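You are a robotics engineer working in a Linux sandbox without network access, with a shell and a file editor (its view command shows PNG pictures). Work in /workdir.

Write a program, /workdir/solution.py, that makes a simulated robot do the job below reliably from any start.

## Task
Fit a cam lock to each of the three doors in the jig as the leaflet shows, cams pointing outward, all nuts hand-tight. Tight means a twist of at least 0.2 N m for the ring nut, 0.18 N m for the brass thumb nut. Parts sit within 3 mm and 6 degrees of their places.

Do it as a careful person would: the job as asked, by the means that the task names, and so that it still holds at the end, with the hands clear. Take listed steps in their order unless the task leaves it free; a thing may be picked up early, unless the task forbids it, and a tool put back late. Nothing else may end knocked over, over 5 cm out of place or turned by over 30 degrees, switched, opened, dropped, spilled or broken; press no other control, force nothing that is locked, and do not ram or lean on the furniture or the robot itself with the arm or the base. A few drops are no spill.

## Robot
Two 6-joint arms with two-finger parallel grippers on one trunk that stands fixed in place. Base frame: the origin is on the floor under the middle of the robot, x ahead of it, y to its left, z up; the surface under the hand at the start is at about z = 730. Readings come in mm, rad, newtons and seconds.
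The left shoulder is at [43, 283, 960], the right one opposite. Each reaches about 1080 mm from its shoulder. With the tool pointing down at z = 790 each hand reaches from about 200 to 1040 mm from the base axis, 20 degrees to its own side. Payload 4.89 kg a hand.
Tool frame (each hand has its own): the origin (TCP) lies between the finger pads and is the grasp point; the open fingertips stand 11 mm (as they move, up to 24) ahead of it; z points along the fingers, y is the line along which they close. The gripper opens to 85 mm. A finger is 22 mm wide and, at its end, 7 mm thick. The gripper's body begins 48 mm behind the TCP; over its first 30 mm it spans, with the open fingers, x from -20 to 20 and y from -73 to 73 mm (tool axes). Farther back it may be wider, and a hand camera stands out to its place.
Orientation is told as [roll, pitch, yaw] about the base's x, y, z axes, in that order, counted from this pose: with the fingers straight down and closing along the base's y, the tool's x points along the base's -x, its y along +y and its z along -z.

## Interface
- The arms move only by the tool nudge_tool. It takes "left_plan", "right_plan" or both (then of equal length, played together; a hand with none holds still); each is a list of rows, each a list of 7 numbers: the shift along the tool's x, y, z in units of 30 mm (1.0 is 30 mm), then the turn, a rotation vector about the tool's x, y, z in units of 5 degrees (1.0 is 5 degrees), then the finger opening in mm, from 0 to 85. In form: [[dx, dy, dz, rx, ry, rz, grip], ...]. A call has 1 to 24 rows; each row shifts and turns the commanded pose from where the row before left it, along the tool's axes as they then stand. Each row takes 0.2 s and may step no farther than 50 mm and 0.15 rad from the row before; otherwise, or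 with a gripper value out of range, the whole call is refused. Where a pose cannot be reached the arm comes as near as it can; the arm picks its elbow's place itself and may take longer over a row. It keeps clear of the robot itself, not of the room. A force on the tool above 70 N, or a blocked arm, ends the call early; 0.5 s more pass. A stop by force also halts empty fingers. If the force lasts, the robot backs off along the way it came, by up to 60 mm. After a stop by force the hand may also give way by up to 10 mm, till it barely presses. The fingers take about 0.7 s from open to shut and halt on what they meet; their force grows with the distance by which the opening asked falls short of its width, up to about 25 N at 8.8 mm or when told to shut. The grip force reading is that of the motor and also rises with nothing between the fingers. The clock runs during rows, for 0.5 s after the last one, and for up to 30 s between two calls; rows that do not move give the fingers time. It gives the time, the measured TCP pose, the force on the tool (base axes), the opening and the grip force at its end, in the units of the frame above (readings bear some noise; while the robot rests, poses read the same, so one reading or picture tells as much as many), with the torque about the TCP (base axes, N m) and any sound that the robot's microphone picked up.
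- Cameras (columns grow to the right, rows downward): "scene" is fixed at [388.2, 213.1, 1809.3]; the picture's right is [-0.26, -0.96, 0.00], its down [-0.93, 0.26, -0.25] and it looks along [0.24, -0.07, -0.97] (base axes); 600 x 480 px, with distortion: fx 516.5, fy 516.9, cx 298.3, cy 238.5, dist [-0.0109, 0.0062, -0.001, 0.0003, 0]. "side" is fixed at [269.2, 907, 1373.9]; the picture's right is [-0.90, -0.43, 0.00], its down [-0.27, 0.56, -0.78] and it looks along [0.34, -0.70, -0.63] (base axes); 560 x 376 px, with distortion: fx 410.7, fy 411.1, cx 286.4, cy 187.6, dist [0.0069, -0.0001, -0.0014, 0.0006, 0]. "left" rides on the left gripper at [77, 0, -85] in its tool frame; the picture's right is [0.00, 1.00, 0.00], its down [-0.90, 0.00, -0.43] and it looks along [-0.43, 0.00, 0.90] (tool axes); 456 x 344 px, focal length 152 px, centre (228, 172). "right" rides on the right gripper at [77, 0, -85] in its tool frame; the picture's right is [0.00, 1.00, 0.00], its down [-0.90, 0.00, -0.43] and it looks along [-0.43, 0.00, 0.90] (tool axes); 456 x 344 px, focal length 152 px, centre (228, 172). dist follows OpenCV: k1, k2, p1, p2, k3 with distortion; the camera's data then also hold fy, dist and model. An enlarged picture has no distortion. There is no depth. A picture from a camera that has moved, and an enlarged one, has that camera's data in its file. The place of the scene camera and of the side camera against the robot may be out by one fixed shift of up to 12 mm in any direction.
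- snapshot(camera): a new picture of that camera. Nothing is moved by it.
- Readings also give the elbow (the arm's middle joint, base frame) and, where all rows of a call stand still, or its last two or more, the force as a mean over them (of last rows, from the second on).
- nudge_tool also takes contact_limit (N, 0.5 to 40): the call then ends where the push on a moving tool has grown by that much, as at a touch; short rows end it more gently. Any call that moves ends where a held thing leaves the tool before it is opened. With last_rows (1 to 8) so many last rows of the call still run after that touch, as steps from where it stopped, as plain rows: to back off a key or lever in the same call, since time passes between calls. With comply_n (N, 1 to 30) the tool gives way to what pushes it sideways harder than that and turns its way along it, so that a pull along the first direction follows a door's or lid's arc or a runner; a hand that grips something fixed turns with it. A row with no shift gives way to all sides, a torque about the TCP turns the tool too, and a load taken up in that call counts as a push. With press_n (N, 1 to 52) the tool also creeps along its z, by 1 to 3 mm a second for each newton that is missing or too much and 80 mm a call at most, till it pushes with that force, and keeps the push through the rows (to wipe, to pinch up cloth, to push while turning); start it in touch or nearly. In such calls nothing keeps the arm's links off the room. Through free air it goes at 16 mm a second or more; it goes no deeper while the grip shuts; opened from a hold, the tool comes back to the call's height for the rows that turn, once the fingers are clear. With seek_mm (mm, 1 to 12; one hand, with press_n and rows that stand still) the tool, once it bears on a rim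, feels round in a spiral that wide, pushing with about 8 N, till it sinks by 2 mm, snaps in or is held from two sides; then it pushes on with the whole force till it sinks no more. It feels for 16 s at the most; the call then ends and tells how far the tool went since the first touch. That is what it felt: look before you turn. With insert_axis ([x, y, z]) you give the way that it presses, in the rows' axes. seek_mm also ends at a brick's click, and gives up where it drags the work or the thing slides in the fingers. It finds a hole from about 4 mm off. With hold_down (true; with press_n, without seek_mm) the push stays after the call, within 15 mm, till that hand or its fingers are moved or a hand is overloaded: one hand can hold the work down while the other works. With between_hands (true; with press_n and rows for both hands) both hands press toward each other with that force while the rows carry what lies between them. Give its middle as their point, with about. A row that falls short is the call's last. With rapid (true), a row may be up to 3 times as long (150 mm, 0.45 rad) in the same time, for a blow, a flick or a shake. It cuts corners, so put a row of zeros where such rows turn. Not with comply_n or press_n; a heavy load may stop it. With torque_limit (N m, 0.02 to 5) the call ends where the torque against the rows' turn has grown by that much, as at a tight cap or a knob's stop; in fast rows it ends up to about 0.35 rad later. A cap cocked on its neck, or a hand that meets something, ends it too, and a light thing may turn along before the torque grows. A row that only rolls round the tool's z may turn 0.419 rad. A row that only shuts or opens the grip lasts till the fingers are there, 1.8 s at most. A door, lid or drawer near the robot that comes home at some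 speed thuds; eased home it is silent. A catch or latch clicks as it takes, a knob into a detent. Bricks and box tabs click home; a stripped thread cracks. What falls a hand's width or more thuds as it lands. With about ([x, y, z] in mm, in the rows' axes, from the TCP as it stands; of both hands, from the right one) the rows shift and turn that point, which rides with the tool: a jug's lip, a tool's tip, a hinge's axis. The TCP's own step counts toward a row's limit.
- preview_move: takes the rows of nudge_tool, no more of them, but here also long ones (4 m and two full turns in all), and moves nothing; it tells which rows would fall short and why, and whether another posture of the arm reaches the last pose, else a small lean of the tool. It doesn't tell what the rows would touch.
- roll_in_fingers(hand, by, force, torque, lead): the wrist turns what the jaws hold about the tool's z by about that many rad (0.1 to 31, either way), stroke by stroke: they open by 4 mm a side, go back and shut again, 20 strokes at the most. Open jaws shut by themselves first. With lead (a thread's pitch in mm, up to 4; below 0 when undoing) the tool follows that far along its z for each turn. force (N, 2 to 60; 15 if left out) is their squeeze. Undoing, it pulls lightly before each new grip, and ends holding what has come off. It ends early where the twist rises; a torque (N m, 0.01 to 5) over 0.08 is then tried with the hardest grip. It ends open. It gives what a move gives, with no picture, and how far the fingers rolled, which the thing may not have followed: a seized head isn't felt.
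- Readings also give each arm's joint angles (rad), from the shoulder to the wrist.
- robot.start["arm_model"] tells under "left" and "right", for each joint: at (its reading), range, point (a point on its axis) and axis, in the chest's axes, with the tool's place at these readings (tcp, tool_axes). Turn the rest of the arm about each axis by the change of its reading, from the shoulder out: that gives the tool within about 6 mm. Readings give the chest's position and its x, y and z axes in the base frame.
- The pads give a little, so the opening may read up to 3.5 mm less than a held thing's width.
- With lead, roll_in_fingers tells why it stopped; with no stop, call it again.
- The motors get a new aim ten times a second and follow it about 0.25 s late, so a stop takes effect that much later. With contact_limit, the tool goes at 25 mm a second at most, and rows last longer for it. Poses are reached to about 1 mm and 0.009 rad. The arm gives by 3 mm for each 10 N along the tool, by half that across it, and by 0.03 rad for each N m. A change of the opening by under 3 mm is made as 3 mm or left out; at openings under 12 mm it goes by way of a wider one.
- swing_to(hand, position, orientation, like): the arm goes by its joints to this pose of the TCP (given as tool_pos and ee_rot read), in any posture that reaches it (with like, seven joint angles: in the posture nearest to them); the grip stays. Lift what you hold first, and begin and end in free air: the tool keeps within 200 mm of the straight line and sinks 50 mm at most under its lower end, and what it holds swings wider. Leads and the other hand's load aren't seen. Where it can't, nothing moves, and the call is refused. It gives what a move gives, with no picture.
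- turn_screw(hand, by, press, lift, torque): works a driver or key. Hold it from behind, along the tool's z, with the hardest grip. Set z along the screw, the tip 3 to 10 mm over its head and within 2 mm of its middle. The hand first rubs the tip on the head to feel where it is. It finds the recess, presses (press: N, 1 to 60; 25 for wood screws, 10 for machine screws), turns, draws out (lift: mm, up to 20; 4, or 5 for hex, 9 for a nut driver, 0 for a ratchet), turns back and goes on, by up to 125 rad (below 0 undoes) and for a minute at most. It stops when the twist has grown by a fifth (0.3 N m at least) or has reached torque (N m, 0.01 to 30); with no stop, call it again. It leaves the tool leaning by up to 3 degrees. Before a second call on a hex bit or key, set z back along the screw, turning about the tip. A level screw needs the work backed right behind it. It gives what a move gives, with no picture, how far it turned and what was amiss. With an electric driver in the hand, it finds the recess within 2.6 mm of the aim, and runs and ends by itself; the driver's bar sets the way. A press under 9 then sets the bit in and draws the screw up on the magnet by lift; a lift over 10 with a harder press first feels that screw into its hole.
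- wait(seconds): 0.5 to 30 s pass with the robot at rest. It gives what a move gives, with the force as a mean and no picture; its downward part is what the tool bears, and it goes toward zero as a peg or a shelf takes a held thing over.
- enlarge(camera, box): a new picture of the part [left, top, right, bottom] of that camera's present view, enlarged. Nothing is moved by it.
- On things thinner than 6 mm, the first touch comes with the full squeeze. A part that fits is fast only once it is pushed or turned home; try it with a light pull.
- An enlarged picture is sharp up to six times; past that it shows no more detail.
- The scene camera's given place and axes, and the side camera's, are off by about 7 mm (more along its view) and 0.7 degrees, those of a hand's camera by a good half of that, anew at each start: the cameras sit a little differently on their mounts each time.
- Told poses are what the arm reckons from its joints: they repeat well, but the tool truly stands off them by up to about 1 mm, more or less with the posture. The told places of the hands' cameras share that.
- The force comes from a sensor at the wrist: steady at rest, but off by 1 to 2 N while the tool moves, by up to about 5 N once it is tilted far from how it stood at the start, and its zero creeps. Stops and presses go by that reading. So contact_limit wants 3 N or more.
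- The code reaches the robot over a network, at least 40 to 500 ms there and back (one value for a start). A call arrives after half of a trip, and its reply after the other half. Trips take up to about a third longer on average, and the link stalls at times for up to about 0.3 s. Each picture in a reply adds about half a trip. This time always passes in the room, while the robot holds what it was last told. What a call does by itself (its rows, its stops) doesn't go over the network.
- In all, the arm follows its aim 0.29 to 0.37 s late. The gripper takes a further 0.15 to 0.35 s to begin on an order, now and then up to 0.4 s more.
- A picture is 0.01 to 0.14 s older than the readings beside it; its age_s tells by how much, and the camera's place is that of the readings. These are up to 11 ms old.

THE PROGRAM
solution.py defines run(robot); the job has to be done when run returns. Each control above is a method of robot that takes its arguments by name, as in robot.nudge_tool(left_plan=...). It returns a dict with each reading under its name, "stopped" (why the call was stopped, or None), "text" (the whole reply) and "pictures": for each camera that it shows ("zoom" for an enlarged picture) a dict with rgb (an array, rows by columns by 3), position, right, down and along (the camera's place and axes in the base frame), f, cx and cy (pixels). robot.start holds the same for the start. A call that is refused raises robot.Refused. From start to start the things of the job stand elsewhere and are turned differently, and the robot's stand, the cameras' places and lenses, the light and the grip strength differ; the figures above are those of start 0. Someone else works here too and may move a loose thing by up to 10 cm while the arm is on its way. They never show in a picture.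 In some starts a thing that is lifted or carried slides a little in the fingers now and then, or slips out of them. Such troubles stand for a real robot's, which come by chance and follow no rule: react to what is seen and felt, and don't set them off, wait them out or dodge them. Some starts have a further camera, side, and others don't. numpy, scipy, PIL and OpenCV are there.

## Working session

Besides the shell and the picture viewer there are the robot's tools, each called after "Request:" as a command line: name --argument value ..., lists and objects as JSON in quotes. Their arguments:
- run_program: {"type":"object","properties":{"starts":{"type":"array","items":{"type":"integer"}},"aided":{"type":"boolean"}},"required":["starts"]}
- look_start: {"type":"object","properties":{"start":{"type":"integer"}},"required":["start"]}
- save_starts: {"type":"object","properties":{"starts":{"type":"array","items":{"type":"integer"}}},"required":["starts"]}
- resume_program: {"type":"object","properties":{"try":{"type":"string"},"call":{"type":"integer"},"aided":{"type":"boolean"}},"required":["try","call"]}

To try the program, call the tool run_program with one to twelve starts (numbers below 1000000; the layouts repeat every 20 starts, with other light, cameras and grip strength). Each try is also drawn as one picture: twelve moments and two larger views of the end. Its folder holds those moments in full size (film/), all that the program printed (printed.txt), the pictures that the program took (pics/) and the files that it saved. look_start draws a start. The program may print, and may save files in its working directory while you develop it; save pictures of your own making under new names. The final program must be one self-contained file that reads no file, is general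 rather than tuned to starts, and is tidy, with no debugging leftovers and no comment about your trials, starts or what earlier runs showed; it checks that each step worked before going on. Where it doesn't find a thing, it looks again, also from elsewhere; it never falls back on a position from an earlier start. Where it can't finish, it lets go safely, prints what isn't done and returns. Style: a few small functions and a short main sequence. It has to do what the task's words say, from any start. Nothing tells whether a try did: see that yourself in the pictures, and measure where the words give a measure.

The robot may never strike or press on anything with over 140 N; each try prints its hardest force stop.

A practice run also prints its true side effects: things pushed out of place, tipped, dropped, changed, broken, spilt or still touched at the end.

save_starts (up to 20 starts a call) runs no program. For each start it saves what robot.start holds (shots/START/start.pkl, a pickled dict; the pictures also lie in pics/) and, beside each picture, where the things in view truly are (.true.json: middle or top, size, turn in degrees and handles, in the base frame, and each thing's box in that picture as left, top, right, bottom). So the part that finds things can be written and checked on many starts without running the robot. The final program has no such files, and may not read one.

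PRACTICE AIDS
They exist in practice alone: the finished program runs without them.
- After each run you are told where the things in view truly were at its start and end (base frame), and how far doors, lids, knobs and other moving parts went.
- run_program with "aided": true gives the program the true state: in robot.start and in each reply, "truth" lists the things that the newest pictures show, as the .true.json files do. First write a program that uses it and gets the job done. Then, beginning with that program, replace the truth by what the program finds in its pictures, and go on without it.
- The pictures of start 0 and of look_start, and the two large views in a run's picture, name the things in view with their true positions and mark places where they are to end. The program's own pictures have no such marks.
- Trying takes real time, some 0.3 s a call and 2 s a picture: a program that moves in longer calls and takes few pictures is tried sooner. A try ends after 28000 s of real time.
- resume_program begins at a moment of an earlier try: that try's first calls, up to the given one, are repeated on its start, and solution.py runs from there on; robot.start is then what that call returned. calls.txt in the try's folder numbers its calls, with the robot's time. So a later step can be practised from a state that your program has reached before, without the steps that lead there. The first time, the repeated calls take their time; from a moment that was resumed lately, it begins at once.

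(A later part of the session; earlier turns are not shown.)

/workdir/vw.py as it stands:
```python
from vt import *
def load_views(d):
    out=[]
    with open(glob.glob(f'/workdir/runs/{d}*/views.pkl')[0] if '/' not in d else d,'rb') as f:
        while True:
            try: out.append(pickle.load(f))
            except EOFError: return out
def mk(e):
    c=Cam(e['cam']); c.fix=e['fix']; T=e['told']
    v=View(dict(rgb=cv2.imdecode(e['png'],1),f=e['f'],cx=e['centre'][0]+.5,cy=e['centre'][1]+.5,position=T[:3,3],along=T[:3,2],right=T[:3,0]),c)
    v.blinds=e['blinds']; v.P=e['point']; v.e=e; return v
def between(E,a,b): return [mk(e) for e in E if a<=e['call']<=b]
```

Request:
run_program --starts '[224,225,226,227,228,229,230,231,232,233,234,235]'

```text
start 224: the program ran to its end; ended at 1879 s after 931 calls; force stops 0; side effects: none; picture: runs/038_start224/film.png
truly, at the start (base frame, mm): door jig middle [667.0, 210.0, 742.0], turned -90.0 degrees; lock barrel middle [757.0, -18.0, 760.0], turned -90.0 degrees; red pigeonhole door middle [640.0, 547.0, 752.0], turned -103.0 degrees; lock cam middle [696.0, -18.0, 749.0], turned -90.0 degrees; lock barrel middle [757.0, -80.0, 760.0], turned -90.0 degrees; yellow pigeonhole door middle [621.0, 461.0, 752.0], turned -103.0 degrees; lock cam middle [696.0, -80.0, 749.0], turned -90.0 degrees; lock barrel middle [821.0, -163.0, 739.0], turned -87.0 degrees; blue pigeonhole door middle [660.0, 633.0, 752.0], turned -103.0 degrees; lock cam middle [696.0, -142.0, 749.0], turned -90.0 degrees; ring nut middle [555.0, 63.0, 734.0], turned -109.0 degrees; brass thumb nut middle [611.0, -13.0, 744.0], turned 177.0 degrees; ring nut middle [609.0, -91.0, 742.0], turned -88.0 degrees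; brass thumb nut middle [563.0, -68.0, 744.0], turned 14.0 degrees; ring nut middle [588.0, -186.0, 740.0], turned 106.0 degrees; brass thumb nut middle [572.0, -142.0, 744.0], turned -90.0 degrees
truly, at the end (base frame, mm): door jig middle [667.0, 210.0, 742.0], turned -90.0 degrees; lock barrel middle [630.0, 311.0, 768.0], turned -91.0 degrees; red pigeonhole door middle [666.0, 310.0, 756.0], turned -91.0 degrees; lock cam middle [616.0, 311.0, 775.0], turned -91.0 degrees; lock barrel middle [632.0, 210.0, 768.0], turned -92.0 degrees; yellow pigeonhole door middle [667.0, 210.0, 756.0], turned -91.0 degrees; lock cam middle [618.0, 211.0, 775.0], turned -91.0 degrees; lock barrel middle [632.0, 111.0, 768.0], turned -92.0 degrees; blue pigeonhole door middle [667.0, 110.0, 756.0], turned -91.0 degrees; lock cam middle [618.0, 112.0, 775.0], turned -93.0 degrees; ring nut middle [630.0, 311.0, 765.0], turned -48.0 degrees; brass thumb nut middle [632.0, 210.0, 785.0], turned -118.0 degrees; ring nut middle [632.0, 210.0, 765.0], turned -3.0 degrees; brass thumb nut middle [630.0, 311.0, 785.0], turned 99.0 degrees; ring nut middle [632.0, 111.0, 765.0], turned -124.0 degrees; brass thumb nut middle [632.0, 111.0, 785.0], turned -27.0 degrees
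All three locks are fitted.

start 225: the program ran to its end; ended at 1658 s after 858 calls; force stops 0; side effects: none; picture: runs/038_start225/film.png
truly, at the start (base frame, mm): door jig middle [631.0, 169.0, 742.0], turned 1.0 degrees; lock barrel middle [727.0, 46.0, 752.0], turned 162.0 degrees; red pigeonhole door middle [634.0, 540.0, 752.0], turned -96.0 degrees; lock cam middle [692.0, -31.0, 749.0], turned -93.0 degrees; lock barrel middle [755.0, -82.0, 760.0], turned 48.0 degrees; yellow pigeonhole door middle [625.0, 452.0, 752.0], turned -96.0 degrees; lock cam middle [689.0, -93.0, 749.0], turned -93.0 degrees; lock barrel middle [763.0, -168.0, 760.0], turned -175.0 degrees; blue pigeonhole door middle [642.0, 627.0, 752.0], turned -96.0 degrees; lock cam middle [686.0, -155.0, 749.0], turned -93.0 degrees; ring nut middle [623.0, -28.0, 742.0], turned -93.0 degrees; brass thumb nut middle [669.0, 37.0, 736.0], turned -147.0 degrees; ring nut middle [586.0, 34.0, 734.0], turned 62.0 degrees; brass thumb nut middle [630.0, -111.0, 744.0], turned -103.0 degrees; ring nut middle [536.0, -184.0, 741.0], turned -106.0 degrees; brass thumb nut middle [536.0, -133.0, 744.0], turned -62.0 degrees
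truly, at the end (base frame, mm): door jig middle [631.0, 169.0, 742.0], turned 1.0 degrees; lock barrel middle [732.0, 135.0, 768.0], turned 0.0 degrees; red pigeonhole door middle [532.0, 167.0, 756.0], turned 1.0 degrees; lock cam middle [732.0, 121.0, 775.0], turned 0.0 degrees; lock barrel middle [632.0, 133.0, 768.0], turned -180.0 degrees; yellow pigeonhole door middle [631.0, 169.0, 756.0], turned 0.0 degrees; lock cam middle [632.0, 119.0, 775.0], turned 0.0 degrees; lock barrel middle [532.0, 131.0, 768.0], turned 180.0 degrees; blue pigeonhole door middle [731.0, 171.0, 756.0], turned 0.0 degrees; lock cam middle [532.0, 117.0, 775.0], turned -1.0 degrees; ring nut middle [632.0, 133.0, 765.0], turned -62.0 degrees; brass thumb nut middle [732.0, 135.0, 785.0], turned -37.0 degrees; ring nut middle [732.0, 135.0, 765.0], turned 177.0 degrees; brass thumb nut middle [532.0, 131.0, 785.0], turned -48.0 degrees; ring nut middle [532.0, 131.0, 765.0], turned 57.0 degrees; brass thumb nut middle [632.0, 133.0, 785.0], turned -3.0 degrees
All three locks are fitted.

start 226: the program ran to its end; ended at 1760 s after 938 calls; force stops 0; side effects: none; picture: runs/038_start226/film.png
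truly, at the start (base frame, mm): door jig middle [565.0, 201.0, 742.0], turned 166.0 degrees; lock barrel middle [508.0, -62.0, 760.0], turned 113.0 degrees; red pigeonhole door middle [621.0, 498.0, 752.0], turned -81.0 degrees; lock cam middle [646.0, -68.0, 749.0], turned -90.0 degrees; lock barrel middle [528.0, 13.0, 739.0], turned 176.0 degrees; yellow pigeonhole door middle [636.0, 411.0, 752.0], turned -81.0 degrees; lock cam middle [646.0, -130.0, 749.0], turned -90.0 degrees; lock barrel middle [768.0, -177.0, 738.0], turned -5.0 degrees; blue pigeonhole door middle [607.0, 585.0, 752.0], turned -81.0 degrees; lock cam middle [646.0, -192.0, 749.0], turned -90.0 degrees; ring nut middle [577.0, -68.0, 742.0], turned -90.0 degrees; brass thumb nut middle [504.0, -14.0, 736.0], turned 52.0 degrees; ring nut middle [577.0, -130.0, 742.0], turned -90.0 degrees; brass thumb nut middle [520.0, -116.0, 744.0], turned 84.0 degrees; ring nut middle [675.0, -228.0, 742.0], turned -89.0 degrees; brass thumb nut middle [583.0, -236.0, 741.0], turned -103.0 degrees
truly, at the end (base frame, mm): door jig middle [565.0, 201.0, 742.0], turned 166.0 degrees; lock barrel middle [672.0, 212.0, 768.0], turned 165.0 degrees; red pigeonhole door middle [662.0, 177.0, 756.0], turned 165.0 degrees; lock cam middle [676.0, 225.0, 775.0], turned 164.0 degrees; lock barrel middle [574.0, 236.0, 768.0], turned 165.0 degrees; yellow pigeonhole door middle [565.0, 201.0, 756.0], turned 165.0 degrees; lock cam middle [578.0, 249.0, 775.0], turned 165.0 degrees; lock barrel middle [478.0, 262.0, 768.0], turned -14.0 degrees; blue pigeonhole door middle [469.0, 227.0, 756.0], turned 165.0 degrees; lock cam middle [481.0, 275.0, 775.0], turned 166.0 degrees; ring nut middle [672.0, 212.0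, 765.0], turned -6.0 degrees; brass thumb nut middle [672.0, 212.0, 785.0], turned 161.0 degrees; ring nut middle [574.0, 236.0, 765.0], turned 15.0 degrees; brass thumb nut middle [574.0, 236.0, 785.0], turned 166.0 degrees; ring nut middle [478.0, 262.0, 765.0], turned 61.0 degrees; brass thumb nut middle [478.0, 262.0, 785.0], turned 25.0 degrees
All three locks are fitted.

start 227: the program ran to its end; ended at 1894 s after 919 calls; force stops 0; side effects: none; picture: runs/038_start227/film.png
truly, at the start (base frame, mm): door jig middle [717.0, 210.0, 742.0], turned -90.0 degrees; lock barrel middle [617.0, -22.0, 760.0], turned 146.0 degrees; red pigeonhole door middle [672.0, 536.0, 752.0], turned -101.0 degrees; lock cam middle [746.0, -18.0, 749.0], turned -90.0 degrees; lock barrel middle [689.0, 44.0, 748.0], turned -166.0 degrees; yellow pigeonhole door middle [656.0, 450.0, 752.0], turned -101.0 degrees; lock cam middle [746.0, -80.0, 749.0], turned -90.0 degrees; lock barrel middle [867.0, -135.0, 739.0], turned 102.0 degrees; blue pigeonhole door middle [689.0, 623.0, 752.0], turned -101.0 degrees; lock cam middle [746.0, -142.0, 749.0], turned -90.0 degrees; ring nut middle [618.0, 28.0, 739.0], turned 87.0 degrees; brass thumb nut middle [690.0, -127.0, 744.0], turned -66.0 degrees; ring nut middle [613.0, -89.0, 742.0], turned -91.0 degrees; brass thumb nut middle [674.0, -32.0, 744.0], turned 41.0 degrees; ring nut middle [688.0, -175.0, 742.0], turned -171.0 degrees; brass thumb nut middle [586.0, -160.0, 741.0], turned -71.0 degrees
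truly, at the end (base frame, mm): door jig middle [717.0, 210.0, 742.0], turned -90.0 degrees; lock barrel middle [682.0, 311.0, 768.0], turned 89.0 degrees; red pigeonhole door middle [717.0, 310.0, 756.0], turned -91.0 degrees; lock cam middle [668.0, 311.0, 775.0], turned -92.0 degrees; lock barrel middle [681.0, 210.0, 768.0], turned -92.0 degrees; yellow pigeonhole door middle [717.0, 210.0, 756.0], turned -91.0 degrees; lock cam middle [667.0, 211.0, 775.0], turned -93.0 degrees; lock barrel middle [681.0, 110.0, 768.0], turned 89.0 degrees; blue pigeonhole door middle [717.0, 110.0, 756.0], turned -91.0 degrees; lock cam middle [668.0, 111.0, 775.0], turned -93.0 degrees; ring nut middle [681.0, 110.0, 765.0], turned 177.0 degrees; brass thumb nut middle [681.0, 210.0, 785.0], turned 12.0 degrees; ring nut middle [682.0, 311.0, 765.0], turned 11.0 degrees; brass thumb nut middle [682.0, 311.0, 785.0], turned 121.0 degrees; ring nut middle [681.0, 210.0, 765.0], turned -47.0 degrees; brass thumb nut middle [681.0, 110.0, 785.0], turned -48.0 degrees
Trying again: the ring nut is not where it was seen.
All three locks are fitted.

start 228: the program ran to its end; ended at 2752 s after 1319 calls; force stops 0; side effects: none; picture: runs/038_start228/film.png
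truly, at the start (base frame, mm): door jig middle [555.0, 195.0, 742.0], turned -155.0 degrees; lock barrel middle [707.0, -68.0, 760.0], turned -90.0 degrees; red pigeonhole door middle [558.0, 492.0, 752.0], turned -89.0 degrees; lock cam middle [646.0, -68.0, 749.0], turned -90.0 degrees; lock barrel middle [707.0, -130.0, 760.0], turned -90.0 degrees; yellow pigeonhole door middle [558.0, 404.0, 752.0], turned -89.0 degrees; lock cam middle [646.0, -130.0, 749.0], turned -90.0 degrees; lock barrel middle [770.0, -203.0, 739.0], turned -97.0 degrees; blue pigeonhole door middle [557.0, 580.0, 752.0], turned -89.0 degrees; lock cam middle [646.0, -192.0, 749.0], turned -90.0 degrees; ring nut middle [617.0, -24.0, 740.0], turned 10.0 degrees; brass thumb nut middle [706.0, 24.0, 736.0], turned 44.0 degrees; ring nut middle [577.0, -130.0, 742.0], turned -90.0 degrees; brass thumb nut middle [522.0, -130.0, 744.0], turned -90.0 degrees; ring nut middle [595.0, -236.0, 740.0], turned 75.0 degrees; brass thumb nut middle [536.0, -226.0, 744.0], turned 123.0 degrees
truly, at the end (base frame, mm): door jig middle [555.0, 195.0, 742.0], turned -155.0 degrees; lock barrel middle [540.0, 228.0, 768.0], turned 25.0 degrees; red pigeonhole door middle [646.0, 237.0, 756.0], turned -156.0 degrees; lock cam middle [626.0, 283.0, 775.0], turned -158.0 degrees; lock barrel middle [631.0, 270.0, 768.0], turned 23.0 degrees; yellow pigeonhole door middle [555.0, 195.0, 756.0], turned -156.0 degrees; lock cam middle [535.0, 241.0, 775.0], turned -155.0 degrees; lock barrel middle [450.0, 185.0, 768.0], turned 23.0 degrees; blue pigeonhole door middle [465.0, 152.0, 756.0], turned -156.0 degrees; lock cam middle [445.0, 198.0, 775.0], turned -157.0 degrees; ring nut middle [631.0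, 270.0, 765.0], turned 121.0 degrees; brass thumb nut middle [540.0, 228.0, 785.0], turned 78.0 degrees; ring nut middle [540.0, 228.0, 765.0], turned 5.0 degrees; brass thumb nut middle [631.0, 270.0, 785.0], turned -8.0 degrees; ring nut middle [450.0, 185.0, 765.0], turned 169.0 degrees; brass thumb nut middle [450.0, 185.0, 785.0], turned -178.0 degrees
Trying again: the left arm was stopped in row 16 (left hand): the held thing left the tool.
Trying again: the lock barrel is not where it was seen.
Trying again: the right arm was stopped in row 5 (right hand): the held thing left the tool.
Trying again: the left arm was stopped in row 4 (left hand): the held thing left the tool.
Trying again: the lock barrel has slid in the fingers.
Trying again: the left arm was stopped in row 5 (left hand): the held thing left the tool.
Trying again: the cam is not where it was seen.
All three locks are fitted.

start 229: the program ran to its end; ended at 2082 s after 930 calls; force stops 0; side effects: none; picture: runs/038_start229/film.png
truly, at the start (base frame, mm): door jig middle [674.0, 42.0, 742.0], turned -143.0 degrees; lock barrel middle [798.0, -187.0, 760.0], turned 88.0 degrees; red pigeonhole door middle [663.0, 362.0, 752.0], turned -95.0 degrees; lock cam middle [744.0, -178.0, 749.0], turned -89.0 degrees; lock barrel middle [806.0, -238.0, 760.0], turned -89.0 degrees; yellow pigeonhole door middle [655.0, 274.0, 752.0], turned -95.0 degrees; lock cam middle [745.0, -240.0, 749.0], turned -89.0 degrees; lock barrel middle [875.0, -323.0, 739.0], turned 76.0 degrees; blue pigeonhole door middle [671.0, 450.0, 752.0], turned -95.0 degrees; lock cam middle [746.0, -302.0, 749.0], turned -89.0 degrees; ring nut middle [675.0, -179.0, 742.0], turned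 -89.0 degrees; brass thumb nut middle [607.0, -176.0, 744.0], turned 34.0 degrees; ring nut middle [676.0, -241.0, 742.0], turned -89.0 degrees; brass thumb nut middle [621.0, -242.0, 744.0], turned -89.0 degrees; ring nut middle [677.0, -303.0, 742.0], turned -89.0 degrees; brass thumb nut middle [622.0, -304.0, 744.0], turned -89.0 degrees
truly, at the end (base frame, mm): door jig middle [674.0, 42.0, 742.0], turned -143.0 degrees; lock barrel middle [653.0, 71.0, 768.0], turned -143.0 degrees; red pigeonhole door middle [754.0, 103.0, 756.0], turned -144.0 degrees; lock cam middle [565.0, 23.0, 775.0], turned -143.0 degrees; lock barrel middle [733.0, 131.0, 768.0], turned 36.0 degrees; yellow pigeonhole door middle [674.0, 42.0, 756.0], turned -144.0 degrees; lock cam middle [645.0, 83.0, 775.0], turned -144.0 degrees; lock barrel middle [573.0, 11.0, 768.0], turned -143.0 degrees; blue pigeonhole door middle [594.0, -18.0, 756.0], turned -144.0 degrees; lock cam middle [725.0, 143.0, 775.0], turned -145.0 degrees; ring nut middle [733.0, 131.0, 765.0], turned 2.0 degrees; brass thumb nut middle [733.0, 131.0, 785.0], turned 107.0 degrees; ring nut middle [573.0, 11.0, 765.0], turned -24.0 degrees; brass thumb nut middle [653.0, 71.0, 785.0], turned -34.0 degrees; ring nut middle [653.0, 71.0, 765.0], turned -13.0 degrees; brass thumb nut middle [573.0, 11.0, 785.0], turned -34.0 degrees
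Trying again: the lock barrel is not as it was put.
All three locks are fitted.

start 230: the program ran to its end; ended at 2005 s after 1119 calls; force stops 0; side effects: none; picture: runs/038_start230/film.png
truly, at the start (base frame, mm): door jig middle [717.0, 60.0, 742.0], turned -90.0 degrees; lock barrel middle [754.0, -102.0, 751.0], turned -105.0 degrees; red pigeonhole door middle [738.0, 394.0, 752.0], turned -86.0 degrees; lock cam middle [746.0, -168.0, 749.0], turned -90.0 degrees; lock barrel middle [812.0, -199.0, 760.0], turned 82.0 degrees; yellow pigeonhole door middle [744.0, 306.0, 752.0], turned -86.0 degrees; lock cam middle [746.0, -230.0, 749.0], turned -90.0 degrees; lock barrel middle [834.0, -93.0, 739.0], turned 172.0 degrees; blue pigeonhole door middle [731.0, 482.0, 752.0], turned -86.0 degrees; lock cam middle [746.0, -292.0, 749.0], turned -90.0 degrees; ring nut middle [687.0, -149.0, 742.0], turned 35.0 degrees; brass thumb nut middle [603.0, -179.0, 744.0], turned 126.0 degrees; ring nut middle [687.0, -222.0, 742.0], turned -178.0 degrees; brass thumb nut middle [638.0, -238.0, 744.0], turned -49.0 degrees; ring nut middle [799.0, -335.0, 741.0], turned -7.0 degrees; brass thumb nut middle [650.0, -335.0, 741.0], turned 122.0 degrees
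truly, at the end (base frame, mm): door jig middle [717.0, 60.0, 742.0], turned -90.0 degrees; lock barrel middle [682.0, 61.0, 768.0], turned 88.0 degrees; red pigeonhole door middle [717.0, 160.0, 756.0], turned -91.0 degrees; lock cam middle [667.0, -39.0, 775.0], turned -92.0 degrees; lock barrel middle [682.0, 160.0, 768.0], turned 89.0 degrees; yellow pigeonhole door middle [717.0, 60.0, 756.0], turned -91.0 degrees; lock cam middle [668.0, 62.0, 775.0], turned -93.0 degrees; lock barrel middle [681.0, -39.0, 768.0], turned 89.0 degrees; blue pigeonhole door middle [717.0, -40.0, 756.0], turned -91.0 degrees; lock cam middle [668.0, 161.0, 775.0], turned -91.0 degrees; ring nut middle [682.0, 160.0, 765.0], turned 116.0 degrees; brass thumb nut middle [682.0, 160.0, 785.0], turned -170.0 degrees; ring nut middle [682.0, 61.0, 765.0], turned -140.0 degrees; brass thumb nut middle [682.0, 61.0, 785.0], turned 20.0 degrees; ring nut middle [681.0, -39.0, 765.0], turned -34.0 degrees; brass thumb nut middle [681.0, -39.0, 785.0], turned 86.0 degrees
Trying again: there is no way to grip the door.
Trying again: the thumb nut is not where it was seen.
All three locks are fitted.

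start 231: the program ran to its end; ended at 2323 s after 1321 calls; force stops 0; side effects: none; picture: runs/038_start231/film.png
truly, at the start (base frame, mm): door jig middle [643.0, 154.0, 742.0], turned -86.0 degrees; lock barrel middle [708.0, -79.0, 760.0], turned -87.0 degrees; red pigeonhole door middle [574.0, 478.0, 752.0], turned -99.0 degrees; lock cam middle [647.0, -82.0, 749.0], turned -87.0 degrees; lock barrel middle [711.0, -141.0, 760.0], turned -87.0 degrees; yellow pigeonhole door middle [560.0, 391.0, 752.0], turned -99.0 degrees; lock cam middle [650.0, -144.0, 749.0], turned -87.0 degrees; lock barrel middle [715.0, -203.0, 760.0], turned -87.0 degrees; blue pigeonhole door middle [587.0, 565.0, 752.0], turned -99.0 degrees; lock cam middle [654.0, -206.0, 749.0], turned -87.0 degrees; ring nut middle [580.0, -61.0, 742.0], turned 142.0 degrees; brass thumb nut middle [513.0, -42.0, 738.0], turned 81.0 degrees; ring nut middle [582.0, -147.0, 742.0], turned -87.0 degrees; brass thumb nut middle [527.0, -150.0, 744.0], turned -87.0 degrees; ring nut middle [575.0, -199.0, 742.0], turned 68.0 degrees; brass thumb nut middle [492.0, -198.0, 740.0], turned 144.0 degrees
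truly, at the end (base frame, mm): door jig middle [643.0, 154.0, 742.0], turned -86.0 degrees; lock barrel middle [614.0, 52.0, 768.0], turned -87.0 degrees; red pigeonhole door middle [637.0, 254.0, 756.0], turned -87.0 degrees; lock cam middle [588.0, 251.0, 775.0], turned -87.0 degrees; lock barrel middle [608.0, 152.0, 768.0], turned -88.0 degrees; yellow pigeonhole door middle [643.0, 154.0, 756.0], turned -87.0 degrees; lock cam middle [594.0, 152.0, 775.0], turned -88.0 degrees; lock barrel middle [601.0, 252.0, 768.0], turned -87.0 degrees; blue pigeonhole door middle [649.0, 54.0, 756.0], turned -87.0 degrees; lock cam middle [599.0, 51.0, 775.0], turned -87.0 degrees; ring nut middle [601.0, 252.0, 765.0], turned 179.0 degrees; brass thumb nut middle [601.0, 252.0, 785.0], turned -162.0 degrees; ring nut middle [608.0, 152.0, 765.0], turned -63.0 degrees; brass thumb nut middle [608.0, 152.0, 785.0], turned -18.0 degrees; ring nut middle [614.0, 52.0, 765.0], turned 105.0 degrees; brass thumb nut middle [614.0, 52.0, 785.0], turned -133.0 degrees
Trying again: the lock barrel is not where it was seen.
Trying again: the lock barrel has slid in the fingers.
Trying again: the left arm was stopped in row 9 (left hand): the held thing left the tool.
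Trying again: there is no way to grip the door.
Trying again: the door does not go home.
Trying again: the door has slid in the fingers.
Trying again: the door has slid in the fingers.
Trying again: the cam has slid in the fingers.
Trying again: the cam has slid in the fingers.
Trying again: the thumb nut has slid in the fingers.
All three locks are fitted.

start 232: the program ran to its end; ended at 4125 s after 3137 calls; force stops 0; side effects: none; picture: runs/038_start232/film.png
truly, at the start (base frame, mm): door jig middle [617.0, 60.0, 742.0], turned -90.0 degrees; lock barrel middle [746.0, -83.0, 738.0], turned -56.0 degrees; red pigeonhole door middle [625.0, 398.0, 752.0], turned -95.0 degrees; lock cam middle [646.0, -168.0, 749.0], turned -90.0 degrees; lock barrel middle [711.0, -192.0, 760.0], turned 71.0 degrees; yellow pigeonhole door middle [618.0, 310.0, 752.0], turned -95.0 degrees; lock cam middle [646.0, -230.0, 749.0], turned -90.0 degrees; lock barrel middle [610.0, -367.0, 739.0], turned -172.0 degrees; blue pigeonhole door middle [633.0, 485.0, 752.0], turned -95.0 degrees; lock cam middle [646.0, -292.0, 749.0], turned -90.0 degrees; ring nut middle [503.0, -96.0, 734.0], turned 170.0 degrees; brass thumb nut middle [522.0, -168.0, 744.0], turned -90.0 degrees; ring nut middle [577.0, -230.0, 742.0], turned -90.0 degrees; brass thumb nut middle [522.0, -230.0, 744.0], turned -90.0 degrees; ring nut middle [678.0, -339.0, 739.0], turned -35.0 degrees; brass thumb nut middle [532.0, -315.0, 744.0], turned -146.0 degrees
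truly, at the end (base frame, mm): door jig middle [617.0, 60.0, 742.0], turned -90.0 degrees; lock barrel middle [581.0, -40.0, 768.0], turned -90.0 degrees; red pigeonhole door middle [616.0, 160.0, 756.0], turned -91.0 degrees; lock cam middle [646.0, -168.0, 749.0], turned -90.0 degrees; lock barrel middle [580.0, 160.0, 768.0], turned 89.0 degrees; yellow pigeonhole door middle [617.0, 60.0, 756.0], turned -91.0 degrees; lock cam middle [646.0, -230.0, 749.0], turned -90.0 degrees; lock barrel middle [582.0, 60.0, 768.0], turned -89.0 degrees; blue pigeonhole door middle [616.0, -40.0, 756.0], turned -90.0 degrees; lock cam middle [646.0, -292.0, 749.0], turned -90.0 degrees; ring nut middle [580.0, 160.0, 765.0], turned -125.0 degrees; brass thumb nut middle [522.0, -168.0, 744.0], turned -90.0 degrees; ring nut middle [582.0, 60.0, 765.0], turned -16.0 degrees; brass thumb nut middle [522.0, -230.0, 744.0], turned -90.0 degrees; ring nut middle [658.0, -26.0, 765.0], turned 43.0 degrees; brass thumb nut middle [532.0, -315.0, 744.0], turned -146.0 degrees
Trying again: the right arm was stopped in row 11 (right hand): the held thing left the tool.
Trying again: the left arm was stopped in row 4 (left hand): the held thing left the tool.
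Trying again: the left arm did not get there.
Trying again: the right arm was stopped in row 6 (right hand): the held thing left the tool.
Trying again: no ring nut was found.
Trying again: no ring nut was found.
Trying again: no ring nut was found.
Trying again: no ring nut was found.
Trying again: no ring nut was found.
Trying again: no ring nut was found.
Trying again: no ring nut was found.
Trying again: no ring nut was found.
Trying again: no ring nut was found.
Trying again: no ring nut was found.
Stopped: no ring nut was found. Not done: ring nut 3, cam 1, cam 2, cam 3, thumb nut 1, thumb nut 2, thumb nut 3.

start 233: the program ran to its end; ended at 1718 s after 920 calls; force stops 0; side effects: none; picture: runs/038_start233/film.png
truly, at the start (base frame, mm): door jig middle [644.0, 214.0, 742.0], turned -86.0 degrees; lock barrel middle [707.0, -18.0, 760.0], turned -90.0 degrees; red pigeonhole door middle [572.0, 547.0, 752.0], turned -80.0 degrees; lock cam middle [646.0, -18.0, 749.0], turned -90.0 degrees; lock barrel middle [687.0, 50.0, 748.0], turned 16.0 degrees; yellow pigeonhole door middle [587.0, 460.0, 752.0], turned -80.0 degrees; lock cam middle [646.0, -80.0, 749.0], turned -90.0 degrees; lock barrel middle [641.0, -214.0, 738.0], turned -102.0 degrees; blue pigeonhole door middle [558.0, 634.0, 752.0], turned -80.0 degrees; lock cam middle [646.0, -142.0, 749.0], turned -90.0 degrees; ring nut middle [577.0, 9.0, 742.0], turned -15.0 degrees; brass thumb nut middle [509.0, -6.0, 744.0], turned -95.0 degrees; ring nut middle [577.0, -80.0, 742.0], turned -90.0 degrees; brass thumb nut middle [525.0, -94.0, 744.0], turned -55.0 degrees; ring nut middle [726.0, -112.0, 742.0], turned -114.0 degrees; brass thumb nut middle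 [508.0, -165.0, 744.0], turned 163.0 degrees
truly, at the end (base frame, mm): door jig middle [644.0, 214.0, 742.0], turned -86.0 degrees; lock barrel middle [603.0, 312.0, 768.0], turned -88.0 degrees; red pigeonhole door middle [638.0, 314.0, 756.0], turned -87.0 degrees; lock cam middle [589.0, 311.0, 775.0], turned -88.0 degrees; lock barrel middle [609.0, 212.0, 768.0], turned -86.0 degrees; yellow pigeonhole door middle [644.0, 214.0, 756.0], turned -87.0 degrees; lock cam middle [595.0, 211.0, 775.0], turned -86.0 degrees; lock barrel middle [615.0, 112.0, 768.0], turned 93.0 degrees; blue pigeonhole door middle [651.0, 114.0, 756.0], turned -87.0 degrees; lock cam middle [601.0, 112.0, 775.0], turned -88.0 degrees; ring nut middle [603.0, 312.0, 765.0], turned 73.0 degrees; brass thumb nut middle [603.0, 312.0, 785.0], turned -20.0 degrees; ring nut middle [609.0, 212.0, 765.0], turned 1.0 degrees; brass thumb nut middle [609.0, 212.0, 785.0], turned 8.0 degrees; ring nut middle [615.0, 112.0, 765.0], turned -57.0 degrees; brass thumb nut middle [615.0, 112.0, 785.0], turned -134.0 degrees
Trying again: the cam is not on its seat.
All three locks are fitted.

start 234: the program ran to its end; ended at 2005 s after 1172 calls; force stops 0; side effects: none; picture: runs/038_start234/film.png
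truly, at the start (base frame, mm): door jig middle [646.0, 219.0, 742.0], turned -94.0 degrees; lock barrel middle [712.0, 48.0, 748.0], turned 172.0 degrees; red pigeonhole door middle [595.0, 540.0, 752.0], turned -100.0 degrees; lock cam middle [645.0, -23.0, 749.0], turned -91.0 degrees; lock barrel middle [698.0, -33.0, 760.0], turned -82.0 degrees; yellow pigeonhole door middle [580.0, 454.0, 752.0], turned -100.0 degrees; lock cam middle [644.0, -85.0, 749.0], turned -91.0 degrees; lock barrel middle [546.0, -220.0, 739.0], turned -171.0 degrees; blue pigeonhole door middle [610.0, 627.0, 752.0], turned -100.0 degrees; lock cam middle [643.0, -147.0, 749.0], turned -91.0 degrees; ring nut middle [576.0, -22.0, 742.0], turned -91.0 degrees; brass thumb nut middle [523.0, 48.0, 736.0], turned 124.0 degrees; ring nut middle [575.0, -84.0, 742.0], turned -91.0 degrees; brass thumb nut middle [520.0, -83.0, 744.0], turned -91.0 degrees; ring nut middle [728.0, -180.0, 741.0], turned -170.0 degrees; brass thumb nut middle [590.0, -191.0, 740.0], turned -169.0 degrees
truly, at the end (base frame, mm): door jig middle [646.0, 219.0, 742.0], turned -94.0 degrees; lock barrel middle [609.0, 222.0, 768.0], turned 85.0 degrees; red pigeonhole door middle [653.0, 319.0, 756.0], turned -95.0 degrees; lock cam middle [604.0, 322.0, 775.0], turned -95.0 degrees; lock barrel middle [618.0, 321.0, 768.0], turned -95.0 degrees; yellow pigeonhole door middle [645.0, 219.0, 756.0], turned -95.0 degrees; lock cam middle [595.0, 223.0, 775.0], turned -96.0 degrees; lock barrel middle [603.0, 121.0, 768.0], turned -93.0 degrees; blue pigeonhole door middle [639.0, 119.0, 756.0], turned -94.0 degrees; lock cam middle [589.0, 122.0, 774.0], turned -93.0 degrees; ring nut middle [618.0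, 321.0, 765.0], turned -37.0 degrees; brass thumb nut middle [618.0, 321.0, 785.0], turned 173.0 degrees; ring nut middle [609.0, 222.0, 765.0], turned 8.0 degrees; brass thumb nut middle [609.0, 222.0, 785.0], turned -14.0 degrees; ring nut middle [603.0, 121.0, 765.0], turned -64.0 degrees; brass thumb nut middle [581.0, -201.0, 736.0], turned -121.0 degrees
Trying again: the cam is not on its seat.
Trying again: something is in the way of the thumb nut.
Trying again: something is in the way of the thumb nut.
Trying again: something is in the way of the thumb nut.
Trying again: something is in the way of the thumb nut.
Trying again: something is in the way of the thumb nut.
Trying again: something is in the way of the thumb nut.
Trying again: something is in the way of the thumb nut.
Trying again: something is in the way of the thumb nut.
Trying again: something is in the way of the thumb nut.
Trying again: something is in the way of the thumb nut.
Trying again: something is in the way of the thumb nut.
Stopped: something is in the way of the thumb nut. Not done: thumb nut 3.

start 235: the program ran to its end; ended at 1970 s after 1089 calls; force stops 0; side effects: none; picture: runs/038_start235/film.png
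truly, at the start (base frame, mm): door jig middle [617.0, 160.0, 742.0], turned -90.0 degrees; lock barrel middle [664.0, -20.0, 739.0], turned -174.0 degrees; red pigeonhole door middle [629.0, 490.0, 752.0], turned -100.0 degrees; lock cam middle [647.0, -80.0, 749.0], turned -93.0 degrees; lock barrel middle [704.0, -145.0, 760.0], turned -93.0 degrees; yellow pigeonhole door middle [614.0, 404.0, 752.0], turned -100.0 degrees; lock cam middle [643.0, -142.0, 749.0], turned -93.0 degrees; lock barrel middle [703.0, -222.0, 760.0], turned -57.0 degrees; blue pigeonhole door middle [643.0, 577.0, 752.0], turned -100.0 degrees; lock cam middle [640.0, -204.0, 749.0], turned -93.0 degrees; ring nut middle [578.0, -76.0, 742.0], turned -93.0 degrees; brass thumb nut middle [523.0, -73.0, 744.0], turned -93.0 degrees; ring nut middle [568.0, -178.0, 742.0], turned -117.0 degrees; brass thumb nut middle [508.0, 3.0, 736.0], turned 37.0 degrees; ring nut middle [484.0, -121.0, 740.0], turned 147.0 degrees; brass thumb nut middle [583.0, -222.0, 744.0], turned 175.0 degrees
truly, at the end (base frame, mm): door jig middle [617.0, 160.0, 742.0], turned -90.0 degrees; lock barrel middle [582.0, 60.0, 768.0], turned -91.0 degrees; red pigeonhole door middle [616.0, 260.0, 756.0], turned -91.0 degrees; lock cam middle [567.0, 260.0, 775.0], turned -90.0 degrees; lock barrel middle [581.0, 160.0, 768.0], turned -90.0 degrees; yellow pigeonhole door middle [616.0, 160.0, 756.0], turned -91.0 degrees; lock cam middle [567.0, 161.0, 775.0], turned -90.0 degrees; lock barrel middle [581.0, 260.0, 768.0], turned -90.0 degrees; blue pigeonhole door middle [617.0, 60.0, 756.0], turned -91.0 degrees; lock cam middle [567.0, 60.0, 775.0], turned -91.0 degrees; ring nut middle [581.0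, 260.0, 765.0], turned -50.0 degrees; brass thumb nut middle [581.0, 160.0, 785.0], turned -24.0 degrees; ring nut middle [581.0, 160.0, 765.0], turned -63.0 degrees; brass thumb nut middle [581.0, 260.0, 785.0], turned 67.0 degrees; ring nut middle [582.0, 60.0, 765.0], turned 178.0 degrees; brass thumb nut middle [582.0, 60.0, 785.0], turned -136.0 degrees
Trying again: the lock barrel is not where it was seen.
Trying again: the lock barrel has slid in the fingers.
Trying again: the left arm was stopped in row 5 (left hand): the held thing left the tool.
Trying again: the left arm was stopped in row 13 (left hand): the held thing left the tool.
All three locks are fitted.
```

```bash
cd /workdir; cat t63.py t64.py t65.py; ls runs/038_start232/pics | wc -l; head -5 runs/038_start232/calls.txt; grep -n -i "left the tool\|stopped" runs/038_start232/calls.txt | head -20
```

```text
import json,glob,os,sys
import numpy as np
run,a,b=sys.argv[1],int(sys.argv[2]),int(sys.argv[3])
calls=[l.split() for l in open(f'runs/{run}/calls.txt')]
fs=sorted(glob.glob(f'runs/{run}/pics/*zoom.json'),key=lambda f:int(os.path.basename(f).split('_')[0]))
it=iter(fs)
for c in calls:
    n=int(c[0])
    if c[3]=='enlarge':
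        f=next(it)
        if a<=n<=b:
            d=json.load(open(f))
            p=np.array(d['position']);al=np.array(d['along']);dn=np.array(d['down'])
            z=.902*al-.4315*dn; x=-.4315*al-.902*dn
            t=p-77*x+85*z
            if p[2]>1500: print(n,c[1],os.path.basename(f)[:-10],'scene',d['f'])
            else: print(n,c[1],os.path.basename(f)[:-10],'tcp',t.round(0),'x',x.round(2),'f',d['f'])
    elif a<=n<=b and len(sys.argv)>4: print(n,c[1],c[3])
import cv2,numpy as np,sys
run=sys.argv[1]; ids=[int(x) for x in sys.argv[2:]]
ims=[]
for i in ids:
    im=cv2.imread(f'runs/{run}/pics/{i:03d}_zoom.png'); im=cv2.resize(im,(380,287)); cv2.putText(im,str(i),(5,20),0,.7,(0,0,255),2); ims.append(im)
while len(ims)%4: ims.append(ims[0]*0)
cv2.imwrite('tmp/m.png',np.vstack([np.hstack(ims[i:i+4]) for i in range(0,len(ims),4)]))
# replay the scene survey of a plain run from its saved pictures
from vw import *
import json,os
np.set_printoptions(precision=2,suppress=True,linewidth=200)
def pic(run,n):
    d=json.load(open(f'runs/{run}/pics/{n:03d}_zoom.json')); d['rgb']=cv2.imread(f'runs/{run}/pics/{n:03d}_zoom.png')[...,::-1].copy(); return d
class R:
    def __init__(s,run,start,ids):
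        s.start=pickle.load(open(f'shots/{start}/start.pkl','rb')); s.P=[pic(run,n) for n in ids if os.path.exists(f'runs/{run}/pics/{n:03d}_zoom.json')]
        s.P=[p for p in s.P if p['position'][2]>1500]
    def enlarge(s,camera,box):
        c=s.start['pictures']['scene']; z=600/(box[2]-box[0])
        want=np.array([c['f']*z,(c['cx']-box[0])*z,(c['cy']-box[1])*z])
        p=min(s.P,key=lambda p:np.abs(np.array([(300-p['cx'])/p['f']-(300-want[1])/want[0],(240-p['cy'])/p['f']-(240-want[2])/want[0],.3*np.log(p['f']/want[0])])).sum())
        return {'pictures':{'zoom':p}}
def make():
    r=R('033_start213',213,range(0,102)); b=Bench(r); b.use=lambda a:None
    ov=b.scene.look(np.array([650,150,730]),2000); print(b.find_jig(ov),b.jig[:3,3],yaw(b.jig)/DEG,b.hues)
    b.jig=shift(644,214,750)@turn(z=-86*DEG); b.calibrate_scene(); b.find_leaflet(ov); print(b.fixtures[0].round(),b.fixtures[-1].round())
    return b,ov
if __name__=='__main__':
    b,ov=make()
    doubtful=b.find_doors(b.scene.look(b.jig[:3,3],2000)); print([(p.middle,p.hue) for p in b.loose],[(c,p.middle) for c,p in doubtful])
    tiles=np.array(list(itertools.product(range(400,1000,150),range(-420,700,150),[b.table+15])))
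    for tile in sorted(tiles,key=lambda t:distance(t[:2],[650,b.jig[1,3]-270])):
        n=len(b.loose); D=b.scan(b.scene,tile)
        print(tile,[(p.kind.name,p.middle.round(),round(tilt(p.pose)/DEG)) for p in b.loose[n:]],[(p.kind.name[0],round(c,2),p.middle[:2].round()) for c,p in D])
3518
1 2.9 s nudge_tool
2 7.2 s nudge_tool
3 7.3 s enlarge
4 7.5 s enlarge
5 11.9 s nudge_tool
```

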